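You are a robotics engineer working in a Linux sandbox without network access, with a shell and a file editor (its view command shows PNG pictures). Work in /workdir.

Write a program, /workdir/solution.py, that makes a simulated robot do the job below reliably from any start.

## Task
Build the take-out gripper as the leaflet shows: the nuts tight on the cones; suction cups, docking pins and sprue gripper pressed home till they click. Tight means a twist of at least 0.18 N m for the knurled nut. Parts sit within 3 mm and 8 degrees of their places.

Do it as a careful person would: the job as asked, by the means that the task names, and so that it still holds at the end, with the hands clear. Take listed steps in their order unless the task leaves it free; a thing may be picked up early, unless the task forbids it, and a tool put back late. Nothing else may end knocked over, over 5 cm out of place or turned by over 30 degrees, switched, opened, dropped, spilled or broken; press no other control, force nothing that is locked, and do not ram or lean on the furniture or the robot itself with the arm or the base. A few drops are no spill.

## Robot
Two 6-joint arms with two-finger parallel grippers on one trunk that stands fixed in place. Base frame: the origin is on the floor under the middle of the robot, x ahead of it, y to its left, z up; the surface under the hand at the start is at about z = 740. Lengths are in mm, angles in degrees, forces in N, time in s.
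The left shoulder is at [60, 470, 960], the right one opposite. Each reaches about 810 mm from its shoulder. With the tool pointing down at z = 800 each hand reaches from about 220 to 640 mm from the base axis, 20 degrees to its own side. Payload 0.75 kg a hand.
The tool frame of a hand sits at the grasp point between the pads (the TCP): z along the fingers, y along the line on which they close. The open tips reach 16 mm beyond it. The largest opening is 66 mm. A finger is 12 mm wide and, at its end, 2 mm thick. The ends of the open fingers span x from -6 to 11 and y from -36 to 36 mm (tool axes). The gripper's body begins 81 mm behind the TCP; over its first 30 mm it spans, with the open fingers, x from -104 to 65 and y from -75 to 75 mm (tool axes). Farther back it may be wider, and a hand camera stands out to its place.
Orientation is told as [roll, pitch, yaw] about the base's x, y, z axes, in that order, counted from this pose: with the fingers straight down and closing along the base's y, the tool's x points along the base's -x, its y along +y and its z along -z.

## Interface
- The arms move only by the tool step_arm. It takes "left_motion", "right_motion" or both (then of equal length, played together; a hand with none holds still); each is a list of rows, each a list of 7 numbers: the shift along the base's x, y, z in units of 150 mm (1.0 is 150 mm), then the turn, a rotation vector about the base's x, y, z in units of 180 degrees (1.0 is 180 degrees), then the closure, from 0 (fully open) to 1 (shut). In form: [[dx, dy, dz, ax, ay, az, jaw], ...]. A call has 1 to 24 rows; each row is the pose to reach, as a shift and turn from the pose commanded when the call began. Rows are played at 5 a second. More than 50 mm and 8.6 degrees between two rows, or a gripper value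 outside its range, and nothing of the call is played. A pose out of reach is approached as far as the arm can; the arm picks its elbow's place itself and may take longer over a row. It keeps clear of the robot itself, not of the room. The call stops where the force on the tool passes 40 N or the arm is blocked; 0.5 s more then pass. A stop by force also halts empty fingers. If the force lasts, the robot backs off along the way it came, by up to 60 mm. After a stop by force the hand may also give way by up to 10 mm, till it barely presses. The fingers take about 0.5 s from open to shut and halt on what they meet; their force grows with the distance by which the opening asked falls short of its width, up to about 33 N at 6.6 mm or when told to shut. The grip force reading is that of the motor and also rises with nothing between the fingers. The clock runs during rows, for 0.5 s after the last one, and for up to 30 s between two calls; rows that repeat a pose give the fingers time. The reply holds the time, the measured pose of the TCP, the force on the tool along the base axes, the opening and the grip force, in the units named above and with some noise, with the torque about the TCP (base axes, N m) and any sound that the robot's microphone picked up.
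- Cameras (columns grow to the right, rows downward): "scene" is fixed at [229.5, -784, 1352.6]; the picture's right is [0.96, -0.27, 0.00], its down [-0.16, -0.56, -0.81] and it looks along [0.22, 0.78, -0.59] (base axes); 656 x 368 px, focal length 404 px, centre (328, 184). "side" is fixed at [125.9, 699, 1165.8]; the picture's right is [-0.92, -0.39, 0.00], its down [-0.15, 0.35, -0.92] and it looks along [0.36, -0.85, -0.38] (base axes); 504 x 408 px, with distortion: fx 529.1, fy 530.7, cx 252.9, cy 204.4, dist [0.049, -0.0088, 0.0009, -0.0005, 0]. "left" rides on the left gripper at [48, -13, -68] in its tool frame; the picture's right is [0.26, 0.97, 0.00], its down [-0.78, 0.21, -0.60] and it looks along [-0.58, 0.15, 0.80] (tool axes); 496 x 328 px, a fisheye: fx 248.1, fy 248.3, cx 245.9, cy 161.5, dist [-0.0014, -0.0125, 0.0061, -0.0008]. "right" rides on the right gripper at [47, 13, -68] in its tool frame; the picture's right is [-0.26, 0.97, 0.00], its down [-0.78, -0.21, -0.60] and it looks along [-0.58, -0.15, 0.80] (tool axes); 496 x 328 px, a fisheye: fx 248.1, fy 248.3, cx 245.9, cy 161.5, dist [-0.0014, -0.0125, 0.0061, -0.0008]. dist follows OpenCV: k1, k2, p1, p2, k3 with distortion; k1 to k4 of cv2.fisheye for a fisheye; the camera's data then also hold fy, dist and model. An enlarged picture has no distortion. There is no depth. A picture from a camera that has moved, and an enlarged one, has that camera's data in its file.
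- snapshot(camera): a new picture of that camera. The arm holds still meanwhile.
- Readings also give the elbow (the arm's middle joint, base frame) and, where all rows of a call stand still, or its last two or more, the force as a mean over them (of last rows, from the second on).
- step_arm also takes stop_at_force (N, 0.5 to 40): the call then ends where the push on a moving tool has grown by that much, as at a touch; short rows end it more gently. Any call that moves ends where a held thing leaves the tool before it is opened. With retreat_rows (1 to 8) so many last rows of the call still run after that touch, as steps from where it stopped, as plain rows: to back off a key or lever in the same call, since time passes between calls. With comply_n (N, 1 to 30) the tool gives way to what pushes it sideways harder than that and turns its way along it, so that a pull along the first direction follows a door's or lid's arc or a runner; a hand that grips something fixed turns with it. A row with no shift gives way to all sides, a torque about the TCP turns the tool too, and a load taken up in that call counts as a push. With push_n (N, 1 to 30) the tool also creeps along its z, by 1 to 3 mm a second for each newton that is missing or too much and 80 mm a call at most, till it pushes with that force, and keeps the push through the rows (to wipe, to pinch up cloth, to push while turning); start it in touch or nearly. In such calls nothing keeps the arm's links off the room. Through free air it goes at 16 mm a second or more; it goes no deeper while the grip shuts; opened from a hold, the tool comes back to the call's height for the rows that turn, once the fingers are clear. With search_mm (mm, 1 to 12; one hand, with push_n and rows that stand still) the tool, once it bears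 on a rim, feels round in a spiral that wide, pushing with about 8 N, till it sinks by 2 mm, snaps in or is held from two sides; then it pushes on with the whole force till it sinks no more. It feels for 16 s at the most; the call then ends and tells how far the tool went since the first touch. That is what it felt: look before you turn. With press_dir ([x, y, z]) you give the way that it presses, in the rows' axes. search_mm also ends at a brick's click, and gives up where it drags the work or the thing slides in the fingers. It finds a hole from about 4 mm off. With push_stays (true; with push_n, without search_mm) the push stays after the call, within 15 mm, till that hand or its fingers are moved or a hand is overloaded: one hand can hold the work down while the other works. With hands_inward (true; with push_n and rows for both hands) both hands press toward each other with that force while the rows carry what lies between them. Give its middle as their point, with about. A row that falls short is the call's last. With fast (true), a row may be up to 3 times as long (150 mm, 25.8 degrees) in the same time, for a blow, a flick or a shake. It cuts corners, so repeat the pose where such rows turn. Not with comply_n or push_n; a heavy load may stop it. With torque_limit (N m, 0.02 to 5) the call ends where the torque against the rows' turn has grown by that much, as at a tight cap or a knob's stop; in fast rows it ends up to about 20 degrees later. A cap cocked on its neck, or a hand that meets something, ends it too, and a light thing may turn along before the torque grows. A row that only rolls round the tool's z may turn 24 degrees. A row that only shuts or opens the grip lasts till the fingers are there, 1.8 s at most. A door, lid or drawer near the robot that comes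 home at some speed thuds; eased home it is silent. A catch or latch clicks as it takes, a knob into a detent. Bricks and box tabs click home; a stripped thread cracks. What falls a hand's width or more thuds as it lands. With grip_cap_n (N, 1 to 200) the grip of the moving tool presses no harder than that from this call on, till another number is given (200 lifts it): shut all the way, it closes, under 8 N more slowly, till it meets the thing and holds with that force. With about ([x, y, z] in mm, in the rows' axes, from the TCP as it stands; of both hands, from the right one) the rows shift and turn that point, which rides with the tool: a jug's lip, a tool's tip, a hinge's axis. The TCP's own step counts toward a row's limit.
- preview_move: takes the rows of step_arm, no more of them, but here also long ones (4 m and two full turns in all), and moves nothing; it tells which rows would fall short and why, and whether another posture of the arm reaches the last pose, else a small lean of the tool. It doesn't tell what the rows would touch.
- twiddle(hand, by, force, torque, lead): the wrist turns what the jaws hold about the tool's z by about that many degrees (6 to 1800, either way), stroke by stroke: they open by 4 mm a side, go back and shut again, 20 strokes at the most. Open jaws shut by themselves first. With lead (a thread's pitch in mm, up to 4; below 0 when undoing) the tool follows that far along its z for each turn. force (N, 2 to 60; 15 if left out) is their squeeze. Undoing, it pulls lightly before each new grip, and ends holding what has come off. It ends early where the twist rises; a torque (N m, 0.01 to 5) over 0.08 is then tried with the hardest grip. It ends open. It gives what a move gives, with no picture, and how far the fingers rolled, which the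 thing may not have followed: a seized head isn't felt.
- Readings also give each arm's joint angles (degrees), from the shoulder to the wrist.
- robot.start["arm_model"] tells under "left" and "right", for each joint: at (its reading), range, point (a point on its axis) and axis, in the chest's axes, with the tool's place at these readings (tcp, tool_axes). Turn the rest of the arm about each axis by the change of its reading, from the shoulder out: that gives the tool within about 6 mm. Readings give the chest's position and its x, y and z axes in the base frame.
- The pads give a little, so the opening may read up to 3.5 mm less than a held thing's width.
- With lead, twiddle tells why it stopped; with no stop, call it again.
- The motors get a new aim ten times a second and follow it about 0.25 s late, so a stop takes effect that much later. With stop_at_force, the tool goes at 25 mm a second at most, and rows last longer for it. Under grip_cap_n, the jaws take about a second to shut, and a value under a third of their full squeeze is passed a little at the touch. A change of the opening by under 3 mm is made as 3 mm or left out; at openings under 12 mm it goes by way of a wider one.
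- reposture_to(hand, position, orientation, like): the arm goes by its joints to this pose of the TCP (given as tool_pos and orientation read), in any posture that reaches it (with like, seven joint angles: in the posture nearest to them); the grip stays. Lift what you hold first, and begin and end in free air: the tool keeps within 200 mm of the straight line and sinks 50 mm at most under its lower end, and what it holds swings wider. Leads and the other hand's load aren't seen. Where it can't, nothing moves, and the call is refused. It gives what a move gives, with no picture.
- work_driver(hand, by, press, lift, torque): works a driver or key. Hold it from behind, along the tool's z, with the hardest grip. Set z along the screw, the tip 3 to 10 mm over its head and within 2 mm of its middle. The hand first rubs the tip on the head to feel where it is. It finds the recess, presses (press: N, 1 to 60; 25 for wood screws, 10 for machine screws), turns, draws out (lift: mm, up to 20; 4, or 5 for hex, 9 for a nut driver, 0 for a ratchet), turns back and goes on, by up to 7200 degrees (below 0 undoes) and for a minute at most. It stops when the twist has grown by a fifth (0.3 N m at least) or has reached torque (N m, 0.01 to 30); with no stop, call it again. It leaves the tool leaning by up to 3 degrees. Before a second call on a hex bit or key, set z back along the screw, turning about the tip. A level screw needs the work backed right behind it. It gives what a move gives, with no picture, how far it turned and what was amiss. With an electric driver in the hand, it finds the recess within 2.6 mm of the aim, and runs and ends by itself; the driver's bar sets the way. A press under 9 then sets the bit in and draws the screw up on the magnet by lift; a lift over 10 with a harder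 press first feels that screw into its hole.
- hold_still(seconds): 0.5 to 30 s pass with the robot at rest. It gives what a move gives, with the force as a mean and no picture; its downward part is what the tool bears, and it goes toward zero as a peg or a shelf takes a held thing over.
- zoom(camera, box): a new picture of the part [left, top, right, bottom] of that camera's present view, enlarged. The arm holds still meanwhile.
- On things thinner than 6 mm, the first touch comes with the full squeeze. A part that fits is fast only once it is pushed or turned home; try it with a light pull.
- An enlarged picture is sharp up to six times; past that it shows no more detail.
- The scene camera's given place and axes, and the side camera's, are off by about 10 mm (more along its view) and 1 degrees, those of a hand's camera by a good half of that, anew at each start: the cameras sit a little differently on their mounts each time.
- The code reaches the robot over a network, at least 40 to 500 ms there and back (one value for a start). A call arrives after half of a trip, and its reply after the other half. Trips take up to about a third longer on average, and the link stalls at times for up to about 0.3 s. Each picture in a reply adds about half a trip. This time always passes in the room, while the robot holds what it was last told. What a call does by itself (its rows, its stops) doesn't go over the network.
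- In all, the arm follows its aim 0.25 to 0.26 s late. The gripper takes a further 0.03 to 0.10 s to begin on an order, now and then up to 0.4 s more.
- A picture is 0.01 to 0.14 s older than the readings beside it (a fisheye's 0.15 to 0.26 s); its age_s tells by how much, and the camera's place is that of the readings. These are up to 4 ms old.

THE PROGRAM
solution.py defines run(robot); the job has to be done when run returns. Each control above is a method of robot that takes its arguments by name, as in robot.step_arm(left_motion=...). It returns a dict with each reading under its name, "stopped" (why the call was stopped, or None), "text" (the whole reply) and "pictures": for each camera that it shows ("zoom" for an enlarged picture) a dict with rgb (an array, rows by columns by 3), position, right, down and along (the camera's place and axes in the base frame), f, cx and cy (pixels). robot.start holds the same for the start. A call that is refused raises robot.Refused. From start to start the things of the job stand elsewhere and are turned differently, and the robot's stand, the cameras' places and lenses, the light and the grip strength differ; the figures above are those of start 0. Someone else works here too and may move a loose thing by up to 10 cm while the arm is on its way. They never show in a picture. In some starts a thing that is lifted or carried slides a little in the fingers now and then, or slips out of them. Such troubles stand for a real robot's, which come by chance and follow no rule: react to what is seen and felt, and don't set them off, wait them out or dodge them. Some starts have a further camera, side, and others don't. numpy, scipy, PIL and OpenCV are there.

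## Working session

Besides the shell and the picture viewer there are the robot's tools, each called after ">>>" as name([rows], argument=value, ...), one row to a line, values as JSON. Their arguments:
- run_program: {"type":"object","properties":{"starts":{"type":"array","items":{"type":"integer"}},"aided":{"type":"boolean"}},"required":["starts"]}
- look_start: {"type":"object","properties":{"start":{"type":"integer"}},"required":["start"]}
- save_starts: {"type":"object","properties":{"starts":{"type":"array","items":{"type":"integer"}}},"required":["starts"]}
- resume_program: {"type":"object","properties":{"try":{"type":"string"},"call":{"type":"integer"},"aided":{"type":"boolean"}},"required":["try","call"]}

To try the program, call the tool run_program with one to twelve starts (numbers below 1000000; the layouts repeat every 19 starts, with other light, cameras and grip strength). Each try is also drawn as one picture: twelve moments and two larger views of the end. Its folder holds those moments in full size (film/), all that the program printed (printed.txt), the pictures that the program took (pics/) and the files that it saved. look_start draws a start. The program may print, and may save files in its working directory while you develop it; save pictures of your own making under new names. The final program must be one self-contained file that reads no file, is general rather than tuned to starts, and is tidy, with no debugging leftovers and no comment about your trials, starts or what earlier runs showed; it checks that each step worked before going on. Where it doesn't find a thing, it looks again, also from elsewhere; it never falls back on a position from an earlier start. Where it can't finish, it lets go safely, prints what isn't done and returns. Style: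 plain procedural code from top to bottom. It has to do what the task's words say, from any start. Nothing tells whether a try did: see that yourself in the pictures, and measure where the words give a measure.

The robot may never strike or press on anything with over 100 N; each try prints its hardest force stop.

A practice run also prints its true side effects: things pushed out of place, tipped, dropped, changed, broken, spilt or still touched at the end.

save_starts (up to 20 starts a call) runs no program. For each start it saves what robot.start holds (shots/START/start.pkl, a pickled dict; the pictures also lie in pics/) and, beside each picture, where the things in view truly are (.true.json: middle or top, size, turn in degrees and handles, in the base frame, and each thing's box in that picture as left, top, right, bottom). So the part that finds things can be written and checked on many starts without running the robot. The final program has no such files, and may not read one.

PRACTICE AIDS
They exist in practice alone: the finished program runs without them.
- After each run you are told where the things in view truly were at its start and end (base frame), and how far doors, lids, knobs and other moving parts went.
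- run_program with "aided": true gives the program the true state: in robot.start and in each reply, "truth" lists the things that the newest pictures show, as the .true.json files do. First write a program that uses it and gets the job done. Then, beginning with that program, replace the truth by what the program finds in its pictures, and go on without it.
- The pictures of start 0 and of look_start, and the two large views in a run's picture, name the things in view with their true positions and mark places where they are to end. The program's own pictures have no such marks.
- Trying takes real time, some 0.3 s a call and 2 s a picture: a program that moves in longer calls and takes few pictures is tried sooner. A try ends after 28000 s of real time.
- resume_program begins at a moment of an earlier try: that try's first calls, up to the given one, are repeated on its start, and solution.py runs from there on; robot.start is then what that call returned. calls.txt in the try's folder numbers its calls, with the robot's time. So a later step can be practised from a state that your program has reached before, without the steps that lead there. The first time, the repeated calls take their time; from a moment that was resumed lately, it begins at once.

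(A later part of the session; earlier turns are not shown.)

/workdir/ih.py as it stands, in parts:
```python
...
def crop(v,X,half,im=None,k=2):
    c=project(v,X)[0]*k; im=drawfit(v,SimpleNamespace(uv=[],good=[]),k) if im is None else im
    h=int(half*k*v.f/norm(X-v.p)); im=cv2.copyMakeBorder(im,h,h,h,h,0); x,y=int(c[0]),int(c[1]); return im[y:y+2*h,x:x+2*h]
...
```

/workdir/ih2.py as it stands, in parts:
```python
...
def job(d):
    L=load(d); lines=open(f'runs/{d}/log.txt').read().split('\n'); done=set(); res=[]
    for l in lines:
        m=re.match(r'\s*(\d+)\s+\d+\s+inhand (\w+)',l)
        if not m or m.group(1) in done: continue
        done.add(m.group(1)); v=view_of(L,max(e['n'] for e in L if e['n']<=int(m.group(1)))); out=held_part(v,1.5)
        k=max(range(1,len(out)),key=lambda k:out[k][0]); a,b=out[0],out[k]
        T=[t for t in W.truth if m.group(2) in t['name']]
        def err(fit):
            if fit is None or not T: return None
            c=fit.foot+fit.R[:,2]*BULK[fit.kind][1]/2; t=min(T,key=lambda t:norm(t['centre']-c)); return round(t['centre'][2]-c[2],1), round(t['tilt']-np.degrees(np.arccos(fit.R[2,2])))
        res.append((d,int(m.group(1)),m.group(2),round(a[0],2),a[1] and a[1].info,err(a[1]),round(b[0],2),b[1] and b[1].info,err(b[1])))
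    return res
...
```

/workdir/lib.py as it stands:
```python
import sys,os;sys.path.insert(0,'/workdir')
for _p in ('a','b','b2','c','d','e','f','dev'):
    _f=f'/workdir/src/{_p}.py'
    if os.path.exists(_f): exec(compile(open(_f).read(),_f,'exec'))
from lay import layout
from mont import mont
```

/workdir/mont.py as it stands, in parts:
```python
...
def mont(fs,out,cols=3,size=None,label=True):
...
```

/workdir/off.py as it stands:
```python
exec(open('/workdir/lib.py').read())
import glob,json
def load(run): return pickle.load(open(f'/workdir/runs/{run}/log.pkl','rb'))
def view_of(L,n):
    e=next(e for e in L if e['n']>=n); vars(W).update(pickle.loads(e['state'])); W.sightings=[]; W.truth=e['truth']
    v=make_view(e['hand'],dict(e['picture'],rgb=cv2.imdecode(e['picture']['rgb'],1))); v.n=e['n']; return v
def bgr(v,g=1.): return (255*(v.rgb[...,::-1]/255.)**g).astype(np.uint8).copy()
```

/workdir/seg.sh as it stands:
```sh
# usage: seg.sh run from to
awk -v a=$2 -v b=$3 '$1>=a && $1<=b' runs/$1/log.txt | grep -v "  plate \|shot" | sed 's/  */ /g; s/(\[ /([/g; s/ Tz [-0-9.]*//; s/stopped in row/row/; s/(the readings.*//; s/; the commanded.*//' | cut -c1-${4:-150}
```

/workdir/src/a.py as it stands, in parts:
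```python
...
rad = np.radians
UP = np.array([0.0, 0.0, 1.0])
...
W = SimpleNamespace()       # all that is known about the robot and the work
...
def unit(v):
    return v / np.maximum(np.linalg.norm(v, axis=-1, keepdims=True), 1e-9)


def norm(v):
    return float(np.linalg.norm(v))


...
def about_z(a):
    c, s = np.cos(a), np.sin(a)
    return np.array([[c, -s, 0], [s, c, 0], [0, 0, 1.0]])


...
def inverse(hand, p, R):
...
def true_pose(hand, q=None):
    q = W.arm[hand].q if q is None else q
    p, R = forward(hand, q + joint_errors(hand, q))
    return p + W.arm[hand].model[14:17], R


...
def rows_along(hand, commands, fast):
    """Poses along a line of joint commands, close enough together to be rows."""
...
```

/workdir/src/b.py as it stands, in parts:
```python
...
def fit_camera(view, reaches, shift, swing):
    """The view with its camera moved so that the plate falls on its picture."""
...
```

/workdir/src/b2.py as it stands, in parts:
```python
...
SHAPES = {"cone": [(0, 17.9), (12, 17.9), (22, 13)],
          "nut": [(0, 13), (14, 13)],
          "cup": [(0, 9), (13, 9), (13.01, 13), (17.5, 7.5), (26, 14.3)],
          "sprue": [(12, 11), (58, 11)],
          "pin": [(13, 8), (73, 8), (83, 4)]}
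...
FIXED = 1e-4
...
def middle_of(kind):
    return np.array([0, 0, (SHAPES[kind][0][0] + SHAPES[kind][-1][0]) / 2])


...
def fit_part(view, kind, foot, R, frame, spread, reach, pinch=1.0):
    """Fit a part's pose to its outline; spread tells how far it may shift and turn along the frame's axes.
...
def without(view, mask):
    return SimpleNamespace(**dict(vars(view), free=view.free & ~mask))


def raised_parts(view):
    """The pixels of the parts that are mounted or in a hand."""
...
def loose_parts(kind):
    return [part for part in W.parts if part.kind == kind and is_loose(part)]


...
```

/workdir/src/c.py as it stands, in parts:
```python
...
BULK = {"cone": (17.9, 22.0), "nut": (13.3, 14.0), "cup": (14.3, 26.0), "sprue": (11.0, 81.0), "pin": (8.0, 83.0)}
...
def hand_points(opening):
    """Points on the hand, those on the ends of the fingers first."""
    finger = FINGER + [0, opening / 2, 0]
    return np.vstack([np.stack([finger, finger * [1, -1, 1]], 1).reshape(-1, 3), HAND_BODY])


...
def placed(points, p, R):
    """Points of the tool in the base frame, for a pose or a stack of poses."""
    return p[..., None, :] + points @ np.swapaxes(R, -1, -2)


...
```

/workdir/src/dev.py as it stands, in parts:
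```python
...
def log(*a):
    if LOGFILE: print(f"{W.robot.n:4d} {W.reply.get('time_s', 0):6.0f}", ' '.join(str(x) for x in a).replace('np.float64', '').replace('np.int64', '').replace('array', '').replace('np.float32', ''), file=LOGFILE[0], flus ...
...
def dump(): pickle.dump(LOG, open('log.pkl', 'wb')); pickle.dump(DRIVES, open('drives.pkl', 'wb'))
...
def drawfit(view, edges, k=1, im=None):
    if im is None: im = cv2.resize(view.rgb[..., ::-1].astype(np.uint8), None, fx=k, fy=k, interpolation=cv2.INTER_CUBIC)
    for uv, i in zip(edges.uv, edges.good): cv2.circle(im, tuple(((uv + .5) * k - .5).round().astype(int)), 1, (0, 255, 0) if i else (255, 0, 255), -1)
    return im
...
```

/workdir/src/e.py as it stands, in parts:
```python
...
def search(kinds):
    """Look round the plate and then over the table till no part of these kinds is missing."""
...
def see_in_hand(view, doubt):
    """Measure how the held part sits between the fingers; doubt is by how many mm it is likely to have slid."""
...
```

```bash
cd /workdir && cat ih.py | cut -c1-250; cat mont.py
```

```text
exec(open('off.py').read())
def crop(v,X,half,im=None,k=2):
    c=project(v,X)[0]*k; im=drawfit(v,SimpleNamespace(uv=[],good=[]),k) if im is None else im
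    h=int(half*k*v.f/norm(X-v.p)); im=cv2.copyMakeBorder(im,h,h,h,h,0); x,y=int(c[0]),int(c[1]); return im[y:y+2*h,x:x+2*h]
def inhand(run,n,doubt=1.0):
    L=load(run); v=view_of(L,n); arm=W.arm[v.hand]; p,R=true_pose(v.hand,v.q); kind=arm.held.kind
    pinch = np.interp(arm.gap, (21.3, 25.3), (0.85, 1.0)) if kind == "cup" else 1.0
    fit=fit_part(v,kind,p+R@arm.grip.foot,R@arm.grip.R,R,[doubt,.9,doubt,rad(.5),rad(1.5*doubt),rad(.5)],2.5*doubt,pinch)
    print(run,n,arm.gap,R.T@(fit.foot-p)-arm.grip.foot,np.degrees(turn_vector(R.T @ fit.R @ arm.grip.R.T)),fit.edges.good.sum(),len(fit.edges.good))
    return crop(v,fit.foot+fit.R@middle_of(kind),28,drawfit(v,fit.edges,2))
if __name__=='__main__':
    mont([inhand(a.split(':')[0],int(a.split(':')[1])) for a in sys.argv[1:]],'v/a.png',3,330)
import sys,cv2,numpy as np
def mont(fs,out,cols=3,size=None,label=True):
    ims=[cv2.imread(f) if isinstance(f,str) else f for f in fs]
    if size: ims=[cv2.resize(i,(size,int(size*i.shape[0]/i.shape[1])),interpolation=cv2.INTER_AREA) for i in ims]
    H=max(i.shape[0] for i in ims);W=max(i.shape[1] for i in ims)
    o=[]
    for f,i in zip(fs,ims):
        i=cv2.copyMakeBorder(i,0,H-i.shape[0]+2,0,W-i.shape[1]+2,0)
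        if label and isinstance(f,str): cv2.putText(i,f.split('/')[-1][:-4],(3,14),0,0.45,(0,255,255),1)
        o.append(i)
    while len(o)%cols:o.append(o[0]*0)
    cv2.imwrite(out,np.vstack([np.hstack(o[k:k+cols]) for k in range(0,len(o),cols)]))
if __name__=='__main__':
    mont(sys.argv[3:],'v/a.png',int(sys.argv[1]),int(sys.argv[2]) or None)
```

```bash
cd /workdir && cat > ih3.py <<'EOF'
exec(open('ih.py').read().split("if __name__")[0])
def show(run,n,half=45):
    L=load(run); v=view_of(L,n); arm=W.arm[v.hand]; p,R=true_pose(v.hand,v.q); kind=arm.held.kind
    see_in_hand(v,1.0); f,A=arm.held.foot,arm.held.R
    pinch = np.interp(arm.gap, (21.3, 25.3), (0.85, 1.0)) if kind == "cup" else 1.0
    fit=fit_part(v,kind,f,A,R,[FIXED]*6,1.0,pinch)
    T=[t for t in W.truth if kind in t['name']]; c=f+A[:,2]*BULK[kind][1]/2; t=min(T,key=lambda t:norm(t['centre']-c))
    print(run,n,kind,'gap',arm.gap,'tooltilt %.0f'%np.degrees(np.arcsin(R[2,0])),'grip',arm.grip.foot,'tilt %.1f'%np.degrees(np.arccos(A[2,2])),'true',t['tilt'],t['centre']-c,fit.edges.good.sum(),len(fit.edges.good))
    return crop(v,f+A@middle_of(kind),half if kind!='cup' else 26,drawfit(v,fit.edges,2))
if __name__=='__main__':
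    mont([show('017_start'+a.split(':')[0],int(a.split(':')[1])) for a in sys.argv[1:]],'v/a.png',3,360)
EOF
for s in 59 62 63; do grep " inhand \(sprue\|cup\)" runs/017_start$s/log.txt | awk '{printf "%s%s ", $1, substr($4,1,1)}' | cut -c1-200; echo; done; python3 ih3.py 58:656 58:659 58:679
```

```text
730s 733s 749s 766s 783s 801s 834c 836c 870c 872c 905c 907c 951c 953c 973c 992c 1010c 1028c 1045c 

729s 732s 751s 802c 804c 806c 822c 841c 860c 878c 897c 914c 931c 951c 953c 971c 990c 1009c 1027c 1045c 1067c 1085c 1106c 1108c 1126c 1145c 1164c 1182c 1200c 1220c 1238c 1259c 1261c 1280c 1299c 1316c 1

665s 667s 704c 706c 736c 738c 759c 778c 796c 816c 834c 852c 870c 908c 910c 947c 949c 
Traceback (most recent call last):
  File "/workdir/ih3.py", line 11, in <module>
    mont([show('017_start'+a.split(':')[0],int(a.split(':')[1])) for a in sys.argv[1:]],'v/a.png',3,360)
          ~~~~^^^^^^^^^^^^^^^^^^^^^^^^^^^^^^^^^^^^^^^^^^^^^^^^^^
  File "/workdir/ih3.py", line 4, in show
    see_in_hand(v,1.0); f,A=arm.held.foot,arm.held.R
    ~~~~~~~~~~~^^^^^^^
  File "/workdir/src/e.py", line 209, in see_in_hand
    if kind == 'sprue': log('   jaws', np.degrees(angle), plain, truth(arm.held))  #D
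                                                                 ~~~~~^^^^^^^^^^
  File "/workdir/src/dev.py", line 40, in truth
    T = [t for t in (W.robot.truth or []) if part.kind in t['name']]
                     ^^^^^^^
AttributeError: 'types.SimpleNamespace' object has no attribute 'robot'
```

View /workdir/v/a.png

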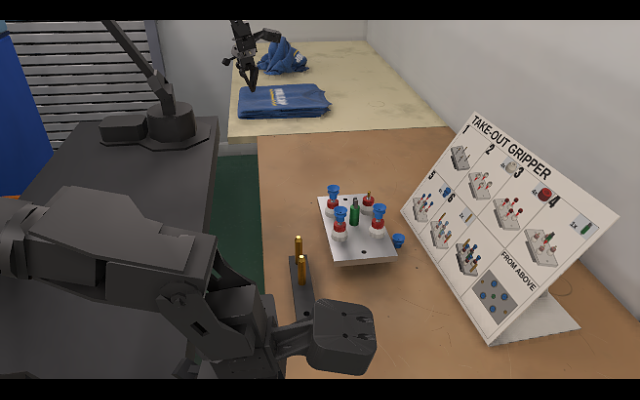

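```bash
cd /workdir && sed -i 's/W.sightings=\[\]; W.truth=e\[.truth.\]/W.sightings=[]; W.truth=e["truth"]; W.robot=SimpleNamespace(truth=e["truth"],n=e["n"])/' off.py && python3 ih3.py 58:656 58:659 58:679 62:806 62:841 62:914 59:953 63:778 59:749
```

```text
017_start58 656 sprue gap 20.6 tooltilt 40 grip [-18.1  -0.8  32.8] tilt 1.2 true 1 [0.2 4.3 0.9] 93 98
017_start58 659 sprue gap 20.6 tooltilt 37 grip [-15.2  -2.4  38.1] tilt 1.5 true 7 [-5.   3.3  0.4] 89 105
017_start58 679 sprue gap 20.6 tooltilt 38 grip [-15.5  -2.3  38.2] tilt 1.3 true 7 [-5.1  3.3  0.6] 86 106
017_start62 806 cup gap 21.9 tooltilt -0 grip [ 1.2  0.  24.4] tilt 0.2 true 82 [-2.6  1.4 -2.9] 8 64
017_start62 841 cup gap 21.3 tooltilt 0 grip [ 1.2  0.  24.4] tilt 0.3 true 87 [-2.7  1.7 -1.2] 9 62
017_start62 914 cup gap 21.1 tooltilt 0 grip [ 1.2  0.  24.4] tilt 0.4 true 88 [-2.8  2.  -1.7] 8 63
017_start59 953 cup gap 22.1 tooltilt 15 grip [-2.2 -1.2 23.4] tilt 1.1 true 18 [-3.3  3.4  0.5] 35 58
017_start63 778 cup gap 21.6 tooltilt -0 grip [ 2.5 -0.1 25.6] tilt 0.2 true 0 [-1.4  0.9  1. ] 54 59
017_start59 749 sprue gap 20.6 tooltilt -40 grip [21.6  0.  29.8] tilt 0.3 true 1 [-3.8  1.3  0. ] 95 106
```

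View /workdir/v/a.png

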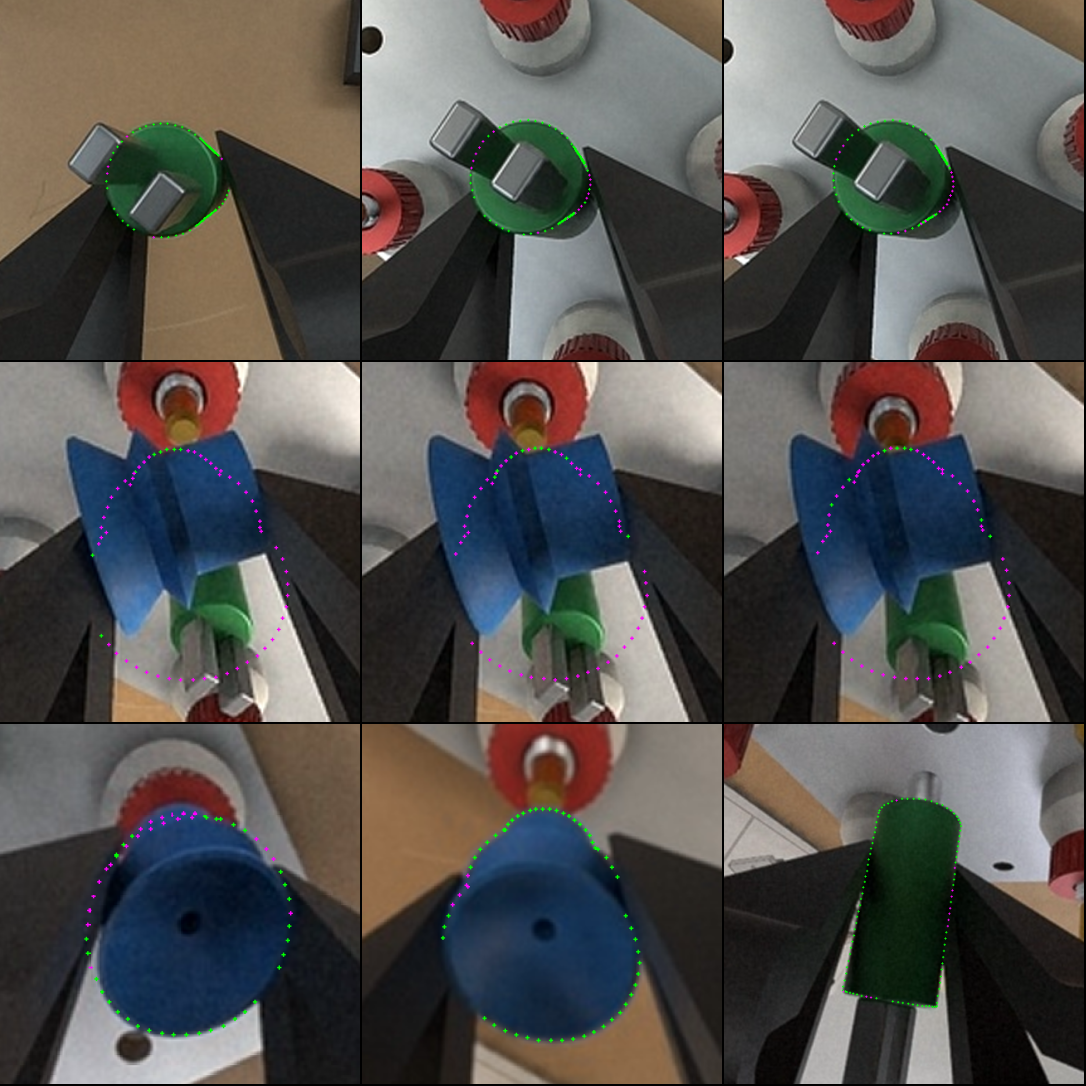

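```bash
cd /workdir && cat > ih4.py <<'EOF'
exec(open('ih.py').read().split("if __name__")[0])
import re
def job(d):
    L=load(d); lines=open(f'runs/{d}/log.txt').read().split('\n'); res=[]; last=None
    for k,l in enumerate(lines):
        m=re.match(r'\s*(\d+)\s+\d+\s+inhand (\w+)',l)
        if not m or ' plate ' not in lines[k-1]: continue
        n=int(m.group(1)); kind=m.group(2); v=view_of(L,n); arm=W.arm[v.hand]
        fitted=fit_camera(without(v,raised_parts(v)),(7,5,3,2),4.0,rad(1.5))
        ok=see_in_hand(v,1.0); p,R=true_pose(v.hand,v.q)
        f,A=arm.held.foot,arm.held.R; c=f+A[:,2]*BULK[kind][1]/2
        cc=fitted.p+fitted.R@v.R.T@(c-v.p); rel=about_z(-W.plate[3])@(cc-W.plate[:3])
        P=np.r_[np.round((W.plate[:2]-(5,-10))/50)*50+(5,-10),790]
        T=[t for t in W.truth if kind in t['name']]; t=min(T,key=lambda t:norm(t['centre']-c))
        e=rel-(t['centre']-P); hx=unit(np.cross(R[:,1],UP)); hx*=np.sign(hx@R[:,0])
        res.append(dict(d=d,n=n,kind=kind,ok=ok,hand=v.hand,tooltilt=np.degrees(np.arcsin(R[2,0])),e=np.array([e@hx,e@R[:,1],e[2]]),tilt=np.degrees(np.arccos(min(1,A[2,2]))),true=t['tilt'],y=arm.grip.foot[1],gap=arm.gap))
    return res
if __name__=='__main__':
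    from multiprocessing import Pool
    ds=[os.path.basename(d) for d in sorted(glob.glob('runs/01[57]_*'))]
    with Pool(2) as P: R=sum(P.map(job,ds,1),[])
    pickle.dump(R,open('ih4.pkl','wb'))
    for kind in SHAPES:
        for lo,hi in ((-60,-25),(-25,-5),(-5,5),(5,25),(25,60)):
            r=[x for x in R if x['kind']==kind and lo<=x['tooltilt']<hi and x['ok'] and x['true']<4]
            if r: E=np.array([x['e'] for x in r]); print(kind,lo,hi,len(r),'mean',E.mean(0),'sd',E.std(0),'y %.1f %.1f'%(np.mean([x['y'] for x in r]),np.std([x['y'] for x in r])))
    print([(x['d'][4:].replace('start',''),x['n'],x['kind'],int(x['ok']),round(x['tilt']),x['true']) for x in R if abs(x['true']-x['tilt'])>3 and x['true']<70])
EOF
time python3 ih4.py
```

```text
cone -60 -25 3 mean [ 0.3 -0.1  0.4] sd [0.3 0.2 0.1] y -0.1 0.4
cone -25 -5 13 mean [ 0.3 -0.1  0.5] sd [0.4 0.3 0.3] y 0.1 0.3
cone -5 5 10 mean [0.1 0.  0.4] sd [0.4 0.3 0.5] y -0.1 0.3
cone 5 25 2 mean [ 0.4 -0.1  0.6] sd [0.  0.2 0.6] y -0.1 0.4
cone 25 60 3 mean [-0.2 -0.   0.7] sd [0.2 0.2 0.5] y -0.1 0.1
nut -60 -25 5 mean [-0.3  0.   0.2] sd [0.3 0.2 0.3] y -0.0 0.3
nut -25 -5 11 mean [-0.6  0.1 -0. ] sd [0.3 0.3 0.4] y 0.1 0.4
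nut -5 5 11 mean [0.1 0.2 0.1] sd [0.4 0.3 0.3] y -0.1 0.3
cup -60 -25 3 mean [-0.7 -0.1 -0.5] sd [0.4 0.1 0.4] y 0.3 0.2
cup -25 -5 15 mean [-0.4  0.1 -0.1] sd [0.6 0.3 0.6] y 0.1 0.6
cup -5 5 29 mean [-0.4 -0.2 -0.2] sd [0.4 0.4 0.8] y 0.1 0.4
sprue -60 -25 5 mean [-0.9  0.2  0.1] sd [0.3 0.2 0.2] y -0.1 0.1
sprue -25 -5 6 mean [-0.1 -0.1  0.6] sd [0.3 0.3 0.4] y 0.5 0.2
sprue -5 5 4 mean [-0.3  0.3  0.2] sd [0.1 0.1 0.4] y 0.0 0.5
sprue 25 60 1 mean [ 0.6 -0.1  0.4] sd [0. 0. 0.] y -0.4 0.0
pin -60 -25 2 mean [-0.4  0.5  0.3] sd [0.  0.1 0.7] y -0.2 0.1
pin -25 -5 3 mean [-0.6 -0.7  0.1] sd [0.1 0.4 0.4] y 1.1 0.3
pin -5 5 16 mean [-0.5  0.   0.1] sd [0.5 0.6 1.2] y 0.1 0.6
[('42', 262, 'cup', 1, 1, 4), ('47', 147, 'cup', 1, 1, 5), ('58', 659, 'sprue', 1, 2, 7), ('58', 679, 'sprue', 1, 1, 7), ('58', 699, 'sprue', 1, 1, 12), ('58', 721, 'sprue', 1, 1, 12), ('58', 742, 'sprue', 1, 0, 12), ('58', 761, 'sprue', 1, 1, 12), ('58', 783, 'sprue', 1, 0, 13), ('58', 803, 'sprue', 1, 8, 13), ('58', 805, 'sprue', 1, 0, 20), ('58', 828, 'sprue', 1, 2, 22), ('59', 953, 'cup', 1, 1, 18), ('59', 973, 'cup', 1, 1, 14), ('59', 992, 'cup', 1, 1, 14), ('59', 1010, 'cup', 1, 0, 14), ('59', 1028, 'cup', 1, 0, 15), ('59', 1045, 'cup', 1, 1, 14), ('60', 1249, 'cup', 1, 2, 7), ('63', 706, 'cup', 1, 1, 4), ('69', 930, 'cup', 1, 2, 10)]
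real	0m29.936s
user	0m51.741s
sys	0m0.588s
```

```bash
cd /workdir && cat > aims.py <<'EOF'
import re,glob,sys,numpy as np
A=[];fin=[]
for d in sorted(glob.glob(f'runs/{sys.argv[1]}*')):
    cur=[];kind=''
    for l in open(d+'/log.txt'):
        m=re.search(r' plan (\w+)',l)
        if m: kind=m.group(1)
        m=re.search(r'  aim (\S+)',l)
        if m: cur.append(float(m.group(1)))
        m=re.search(r'aimed \[(.*?)\]',l)
        if m:
            e=[float(x) for x in m.group(1).split()]
            if kind in('cup','sprue','pin'): A.append(cur); fin.append(e)
            cur=[]
for k in range(6):
    x=[a[k] for a in A if len(a)>k]; print(k,len(x),np.percentile(x,[25,50,75,90]).round(1) if x else '')
fin=np.array(fin); print('final lateral',np.percentile(np.hypot(fin[:,0],fin[:,1]),[25,50,75,90]).round(1),'z',np.percentile(fin[:,2],[10,50,90]))
EOF
python3 aims.py 017; awk '$1>=738 && $1<=800' runs/017_start63/log.txt | grep " aim\|entering" | sed 's/  */ /g' | cut -c1-60 | head -30
```

```text
0 87 [1.2 1.7 2.4 3.3]
1 87 [0.9 1.2 1.6 2.5]
2 87 [0.8 1.3 1.9 2.4]
3 82 [0.8 1.4 1.9 2.6]
4 73 [0.9 1.3 1.9 2.4]
5 67 [0.7 1.3 1.6 2.2]
final lateral [0.8 1.3 1.8 2.5] z [-0.5   0.8   5.94]
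 744 1352 aim 1.2 [ 0.3 -0.4 -5.5]
 745 1353 aim 1.3 [ 0.7 1.1 -0.2]
 746 1355 aim 0.9 [-0.9 -0.2 -0.3]
 747 1357 aim 1.5 [-1.3 0.9 -0.3]
 748 1358 aim 1.3 [-0.6 -1.2 -0.2]
 749 1360 aim 0.7 [ 0.3 0.6 -0.3]
 751 1363 aimed [ 1.1 1.3 -0.3] [ 0.3 0.3 -0. ]
 753 1366 entering 55.6 err [ 1.3 1.4 -0.4] [-0.9, -0.3, 5.7
 762 1377 aim 2.7 [ 1.8 1. -3.2]
 763 1378 aim 1.0 [-1.3 -0.6 -2.4]
 764 1380 aim 1.8 [ 1. 0.9 -2.1]
 765 1382 aim 0.7 [-0.2 -1. -1.9]
 766 1384 aim 0.9 [ 0.6 -0.7 -1.5]
 767 1385 aim 0.8 [ 0.3 0.6 -1.1]
 769 1388 aimed [-0.5 1.9 0.6] [ 0.3 0.3 -0. ]
 772 1392 entering 55.3 err [ 0.6 1. -0.7] [-1.3, -1.8, 7.4]
 781 1403 aim 2.4 [ 1. 1.1 -4.8]
 782 1405 aim 0.7 [ 0. 0.1 -2.9]
 783 1407 aim 0.7 [ 0.1 0.2 -2.6]
 784 1408 aim 1.0 [-1.2 -0.3 -1.9]
 785 1410 aim 1.8 [-1.9 -0.8 -1.5]
 786 1412 aim 0.1 [-0.1 -0.2 -1.6]
 787 1413 aimed [0.5 0.8 0.9] [-0.1 0.2 -0. ]
 790 1417 entering 55.4 err [ 0.5 0.8 -0.8] [0.1, 0.8, 8.2]
 799 1429 aim 1.0 [ -0.8 -1.2 -12.3]
 800 1430 aim 1.3 [ -2.6 -2.3 -12. ]
```

```bash
cd /workdir && f(){ awk -v a=$2 -v b=$3 '$1>=a && $1<=b' runs/017_start$1/log.txt | grep -v "creep\|shot\| aim \| plate " | sed 's/  */ /g; s/(\[ /([/g; s/(the readings.*//; s/; the commanded.*//' | cut -c1-${4:-150}; echo; }; f 62 778 804; f 59 930 951 | tail -5; f 60 940 953; f 69 915 930 | tail -5
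```

```text
 778 1316 in place sprue (([0.8, 0.1, -1.5]), (0.86), (93), (0.62)) ('TRUE', [455.0, -10.0, 818.0], 90.0, 0)
 778 1316 CHECKPOINT sprue
 778 1316 plan cup [ 467.3 -334.7 740. ] [-42. -43.5 46. ] right score -0.0 shift None z [ 0. 0. -1.] [-42. -43.5 46. ]
 780 1322 TROUBLE a cup was not where it had been seen
 781 1325 plan cup [ 472.1 -384.7 740. ] [-42. -43.5 46. ] right score -0.0 shift None z [ 0. 0. -1.] [-42. -43.5 46. ]
 783 1330 TROUBLE a cup was not where it had been seen
 784 1332 search right [ 472.1 -384.7 740. ] [('cup', 1)]
 786 1337 plan cup [ 472.2 -413.4 740. ] [-42. -43.5 46. ] right score -0.0 shift None z [ 0. 0. -1.] [-42. -43.5 46. ]
 788 1346 inspect cup [ 472.2 -413.4 740. ] None ('TRUE', [475.0, -412.0, 752.0], -136.0, 71)
 790 1352 inspect cup [ 471.9 -415.1 740. ] (([-0., -0., -0.]), (0.34), 1.7, (1.0), (0.72), (0.07)) ('TRUE', [475.0, -412.0, 752.0], -136.0, 71)
 798 1364 down err [ 0.7 -0.2 -0.4] F [ 1. -0.5 1. ] Tz 0.0 gap 37.6
 799 1365 shut err [-1.3 -1. -1.5] F [-1.7 0.2 2.5] Tz -0.01 gap 21.9
 802 1368 inhand cup [ 1.2 0. 24.4] (([2.5, 1.5, 1.3]), ([-0.1, -2. , -0. ]), (0.2), (10))
 804 1372 inhand cup [ 1.2 0. 24.4] (([-0.2, 0.9, 0.1]), ([0.1, -3.7, 0. ]), (0.21), (12))

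 947 1592 down err [-0.3 0.1 -2.4] F [ 0.2 -0.4 0.8] Tz -0.05 gap 37.7
 948 1594 shut err [-0.5 -0. -2.1] F [-5.7 5.2 2.8] Tz -0.06 gap 22.1
 951 1597 inhand cup [ 3.1 -0. 23.7] (([-2.1, -0.7, 0.9]), ([0. , -4.3, 0. ]), (0.52), (35))
 951 1597 INHAND other [-6.1 -1. 0.2] [ -0. -16.1 0. ] 0.67 ('TRUE', [502.0, 48.0, 799.0], 92.0, 1)

 941 1615 inspect cup [ 463.6 -210.9 740. ] (([0. , 0. , 0.3]), (0.93), 1.9, (1.0), (0.93), (0.0)) ('TRUE', [461.0, -209.0, 753.0], 97.0, 0)
 947 1621 down err [-0.1 -0.2 0.6] F [0.4 0.5 1.5] Tz 0.01 gap 38.2
 948 1622 shut err [-0.3 -0.4 -0. ] F [0.9 1. 1.5] Tz 0.04 gap 21.6
 951 1625 inhand cup [ 6.2 -0. 25.5] (([-0.5, 0.3, 0.1]), ([-0. , -2.2, 0. ]), (0.88), (64))
 952 1625 !! ['heard: thud, thud'] stopped in row 6 (right hand): the held thing left the tool
 952 1628 TROUBLE the right hand was stopped: stopped in row 6 (right hand): the held thing left the tool
 953 1628 !! ['heard: thud, thud, thud'] None
 953 1629 LOST cup [ 536. -138.5 871.7] 0.0

 924 1815 down err [-3.1 -1.7 -2.9] F [-7.9 -6.2 1.5] Tz -0.02 gap 37.8
 925 1817 shut err [-1.9 -0.8 -2.9] F [ 1. 0.3 -0.3] Tz 0.04 gap 20.1
 928 1820 inhand cup [ 4.5 -0. 22.9] (([1.3, -1.6, -0.5]), ([0.2, 2.9, -0. ]), (0.7), (48))
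 930 1825 inhand cup [ 5.8 -1.6 22.4] (([0.4, 0.2, -1. ]), ([0.3, 0.7, -0.1]), (0.63), (45))
```

```bash
cd /workdir && cat > hist.py <<'EOF'
exec(open('off.py').read())
run,kind,x,y=sys.argv[1],sys.argv[2],float(sys.argv[3]),float(sys.argv[4]); c=np.array([x,y]); last=None;pn=0
for e in load(run):
    T=[t for t in e['truth'] if kind in t['name'] and norm(np.array(t['centre'][:2])-c)<float(sys.argv[5] if len(sys.argv)>5 else 45)]
    if not T: continue
    t=min(T,key=lambda t:norm(np.array(t['centre'][:2])-c)); cur=(t['centre'],t['tilt'])
    if cur!=last: print('last same',pn,'->',e['n'],cur)
    last=cur;pn=e['n']
EOF
python3 hist.py 017_start62 cup 469 -370 48 | head -5; python3 hist.py 017_start72 sprue 579 -167 90 | head -5; f(){ awk -v a=$2 -v b=$3 '$1>=a && $1<=b' runs/017_start$1/log.txt | grep -v "creep\|shot\| aim \| plate " | sed 's/  */ /g; s/(\[ /([/g; s/(the readings.*//; s/; the commanded.*//' | cut -c1-${4:-150}; echo; }; f 64 153 164
```

```text
last same 0 -> 5 ([469.0, -330.0, 753.0], 0)
last same 778 -> 780 ([475.0, -392.0, 753.0], 69)
last same 780 -> 783 ([475.0, -412.0, 752.0], 71)
last same 790 -> 802 ([473.0, -413.0, 799.0], 81)
last same 0 -> 5 ([579.0, -167.0, 780.0], 0)
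last same 1050 -> 1052 ([618.0, -184.0, 751.0], 90)
last same 1107 -> 1121 ([619.0, -191.0, 751.0], 90)
last same 1125 -> 1139 ([623.0, -186.0, 751.0], 90)
last same 1144 -> 1162 ([620.0, -172.0, 751.0], 90)
 154 291 inspect cone [603.3 -51.9 740. ] None ('TRUE', [597.0, 46.0, 801.0], 77.0, 0)
 156 294 inspect cone [603.3 -51.9 740. ] None ('TRUE', [597.0, 46.0, 801.0], 77.0, 0)
 156 294 TROUBLE a cone was not where it had been seen
 157 298 plan cone [644.1 134.2 740. ] [-42. -43.5 0. ] left score -5.3 shift [ 0. 100. 0.] z [ 0.2 -0.4 -0.9] False
 162 317 inspect cone [644.3 134.9 740. ] (([0. , 0. , 0.1]), (1.0), 1.4, (1.0), (0.81), (0.0)) ('TRUE', [643.0, 139.0, 751.0], -12.0, 0)
 163 317 !! [] stopped in row 3 (left hand): the force on the tool passed its limit at 54 N 
 163 324 TROUBLE the left hand was stopped: stopped in row 3 (left hand): the force on the tool passed its limit at 54 N 
 164 324 !! [] stopped in row 6 (left hand): the force on the tool passed its limit at 52 N 
 164 326 TROUBLE the left hand was stopped: stopped in row 6 (left hand): the force on the tool passed its limit at 52 N 
```

```bash
cd /workdir && grep -h "^16[0-6] " runs/017_start64/texts.txt | cut -c1-330; python3 - <<'EOF'
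exec(open('off.py').read())
fs=sorted(glob.glob('runs/017_start64/film/*'))
a=bgr(view_of(load('017_start62'),780)); b=bgr(view_of(load('017_start72'),1052))
mont([fs[-1],fs[-2],a,b],'v/a.png',2,520)
EOF
```

```text
160 t=316.1 step_arm {'left_motion': (24, [2.103, -2.324, -0.946, -0.323, 0.012, 0.905, 0.318])} stopped=None gap=44.8,45.1 | 
161 t=317.4 step_arm {'left_motion': (2, [0.0, 0.0, 0.0, 0.0, 0.0, 0.0, 0.318])} stopped=None gap=44.8,45.1 | 
162 t=None zoom {'camera': 'left', 'box': [70.0, 0.0, 420.0, 250.0]} stopped=None gap=None,None | 0.94 times; it has an f, cx and cy of its own
163 t=323.7 step_arm {'left_motion': (24, [0.143, 0.02, 0.556, -0.347, 0.227, 0.831, 1.0])} stopped=stopped in row 3 (left hand): the force on the tool passed its limit at 54 N (the readings are from after the stop); the commanded pose is now the measured one gap=4.9,45.1 | stops so far: 1, the hardest at 54 N / stopped in row 3
164 t=325.8 step_arm {'left_motion': (7, [0.042, -0.028, 0.471, -0.008, -0.014, -0.003, 1.0])} stopped=stopped in row 6 (left hand): the force on the tool passed its limit at 52 N (the readings are from after the stop); the commanded pose is now the measured one gap=4.9,45.1 | stops so far: 2, the hardest at 54 N / stopped in ro
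165 t=327.9 step_arm {'left_motion': (7, [0.041, -0.027, 0.471, -0.008, -0.014, -0.003, 1.0])} stopped=stopped in row 7 (left hand): the force on the tool passed its limit at 51 N (the readings are from after the stop); the commanded pose is now the measured one gap=4.9,45.1 | stops so far: 3, the hardest at 54 N / stopped in ro
166 t=330.1 step_arm {'left_motion': (7, [0.04, -0.025, 0.47, -0.008, -0.014, -0.003, 1.0])} stopped=stopped in row 7 (left hand): the force on the tool passed its limit at 52 N (the readings are from after the stop); the commanded pose is now the measured one gap=4.9,45.1 | stops so far: 4, the hardest at 54 N / stopped in row 
```

View /workdir/v/a.png

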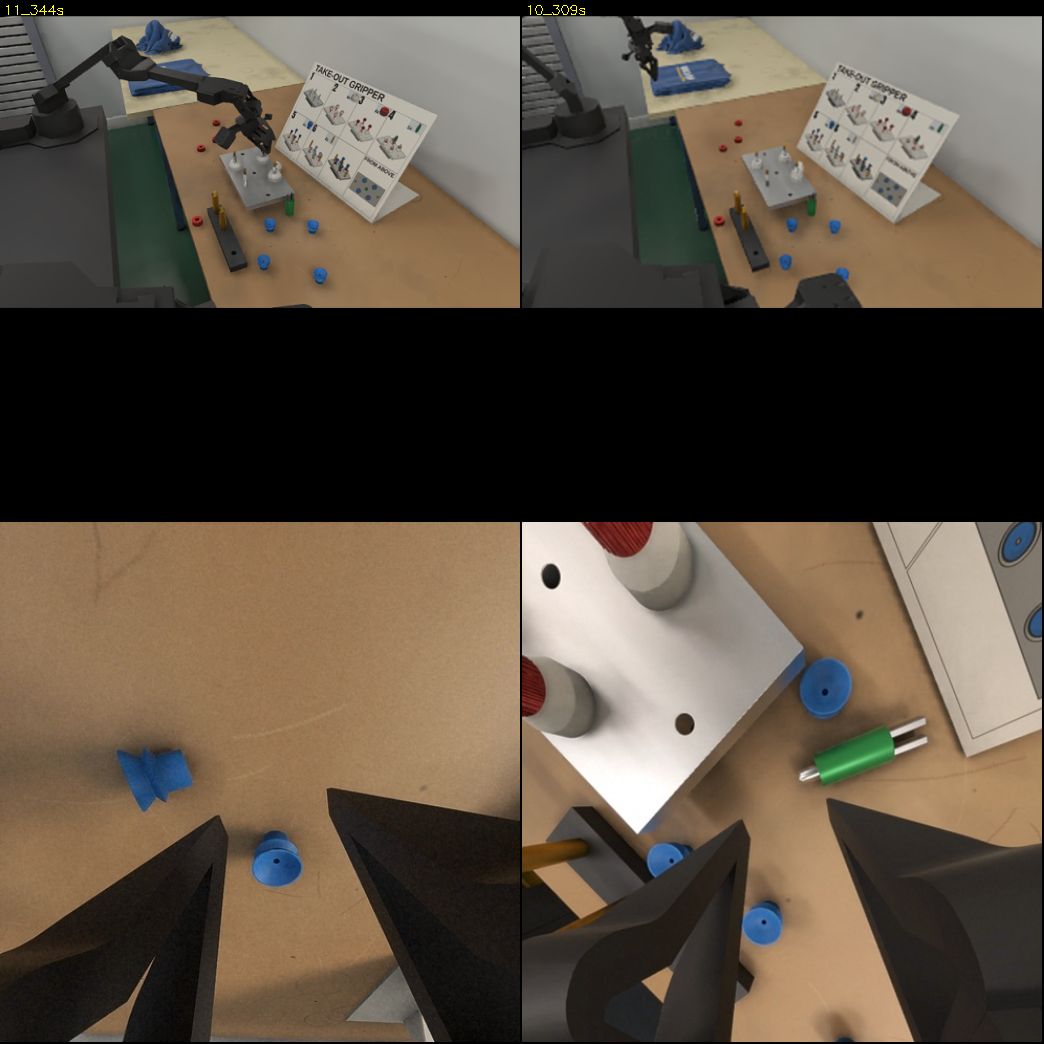

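```bash
cd /workdir && cat > path.py <<'EOF'
exec(open('off.py').read())
for run,n in (('017_start62',780),('017_start72',1052)):
    L=load(run); v=view_of(L,max(e['n'] for e in L if e['n']<n)); D=[d for d in pickle.load(open(f'runs/{run}/drives.pkl','rb')) if v.n<d[0]<=n]
    kind='cup' if '62' in run else 'sprue'; part=min(loose_parts(kind),key=lambda p:norm(p.foot[:2]-((469,-330) if kind=='cup' else (579,-167))))
    for d in D:
        hand=d[1]; C=np.vstack([d[2],d[3]]); out=[]
        P=rows_along(hand,list(C),False)
        for p,R in P:
            p,R=true_pose(hand,inverse(hand,p,R)); pts=placed(hand_points(38),p,R); r,h=BULK[kind]
            side,above=np.hypot(*(pts[:,:2]-part.foot[:2]).T)-r,pts[:,2]-part.foot[2]-h
            out.append('%.0f'%(np.hypot(np.maximum(side,0),np.maximum(above,0)).min()))
        print(run,d[0],hand,len(C)-1,'rows',len(P),'gap',out[-9:],[true_pose(hand,c)[0] for c in C])
# moves of loose things in all aided logs
for d in sorted(glob.glob('runs/01[3457]_*')):
    L=load(os.path.basename(d)); 
    if not L or L[0]['truth'] is None: continue
    seen=[]
    for e in L:
        st=pickle.loads(e['state'])
        for t in e['truth']:
            c=np.array(t['centre'])
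            if c[2]<783 and 'leaf' not in t['name'] and 'pin' not in t['name'] and not any(norm(c-s)<6 for s in seen):
                seen.append(c)
                if e['n']>45: print(d[5:],e['n'],t['name'][-6:],c,t['tilt'],end=' | ')
EOF
python3 path.py | cut -c1-1800
```

```text
017_start62 779 right 3 rows 12 gap ['217', '185', '157', '137', '127', '125', '87', '50', '13'] [array([457.3, -11.2, 891.5]), array([458.4, -10.5, 917.5]), array([ 466.8, -336.9,  907.2]), array([ 464.3, -338.1,  794.8])]
017_start72 1051 right 1 rows 21 gap ['11', '12', '14', '15', '16', '16', '16', '16', '17'] [array([ 580.8, -185.1,  825.3]), array([ 567. , -198.8,  843.7])]
013_start0 98 f cone [464. 157. 751.] 0 | 013_start0 145 f cone [581. -86. 751.] 0 | 013_start12 264 ed nut [ 231. -284.  747.] 0 | 013_start14 141 f cone [593. -47. 751.] 0 | 013_start15 158 f cone [368. 130. 751.] 0 | 013_start15 184 ed nut [439.  -2. 747.] 0 | 013_start15 187 ed nut [449. -15. 747.] 0 | 013_start15 1285 on cup [365.   8. 753.] 0 | 013_start15 1317 on cup [419.  21. 132.] 76 | 013_start15 1320 on cup [703. -36.  13.] 180 | 013_start2 808 on cup [360. -73. 753.] 85 | 013_start2 836 on cup [440. -32. 753.] 85 | 013_start3 141 f cone [604.  91. 751.] 0 | 013_start4 273 ed nut [581.  30. 747.] 0 | 013_start5 941 on cup [265.   7. 753.] 0 | 013_start5 988 on cup [574. -46. 752.] 74 | 013_start5 1002 on cup [585. -33. 752.] 75 | 013_start5 1361 on cup [274.  45. 752.] 73 | 013_start7 153 f cone [643. 236. 751.] 0 | 013_start7 1261 on cup [372.  59. 753.] 0 | 013_start7 1306 on cup [366.  68. 752.] 74 | 013_start8 102 f cone [554.  75. 751.] 0 | 013_start8 148 f cone [ 585. -105.  751.] 0 | 014_start46 263 on cup [582. 154. 753.] 85 | 015_start41 132 on cup [ 396. -361.  753.] 1 | 017_start59 76 f cone [512.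 533. 751.] 0 | 017_start59 564 ed nut [517. 128. 782.] 1 | 017_start60 161 f cone [656. 116. 751.] 0 | 017_start60 955 on cup [  941. -1766.    12.] 74 | 017_start60 1071 on cup [316.  -1. 753.] 0 | 017_start62 780 on cup [ 475. -392.  753.] 69 | 017_start62 783 on cup [ 475. -412.  752.] 71 | 017_start62 1393 on cup [333. -25. 752.] 74 | 017_start63 178 ed nut [415. 134. 747.] 0 | 017_start69 46 f cone [372. 231. 751.] 0 | 017_start69 564 ed nut [ 227. -250.  747.] 0 | 017_start69 583 ed nut [ 216. -273.  747.] 0 | 017_start72 177 f cone [368. 130. 751.] 0 | 017_start72 1052 ripper [ 618. -184.  751.] 90 | 017_start72 1121 ripper [ 619. -191.  751.] 90 
```

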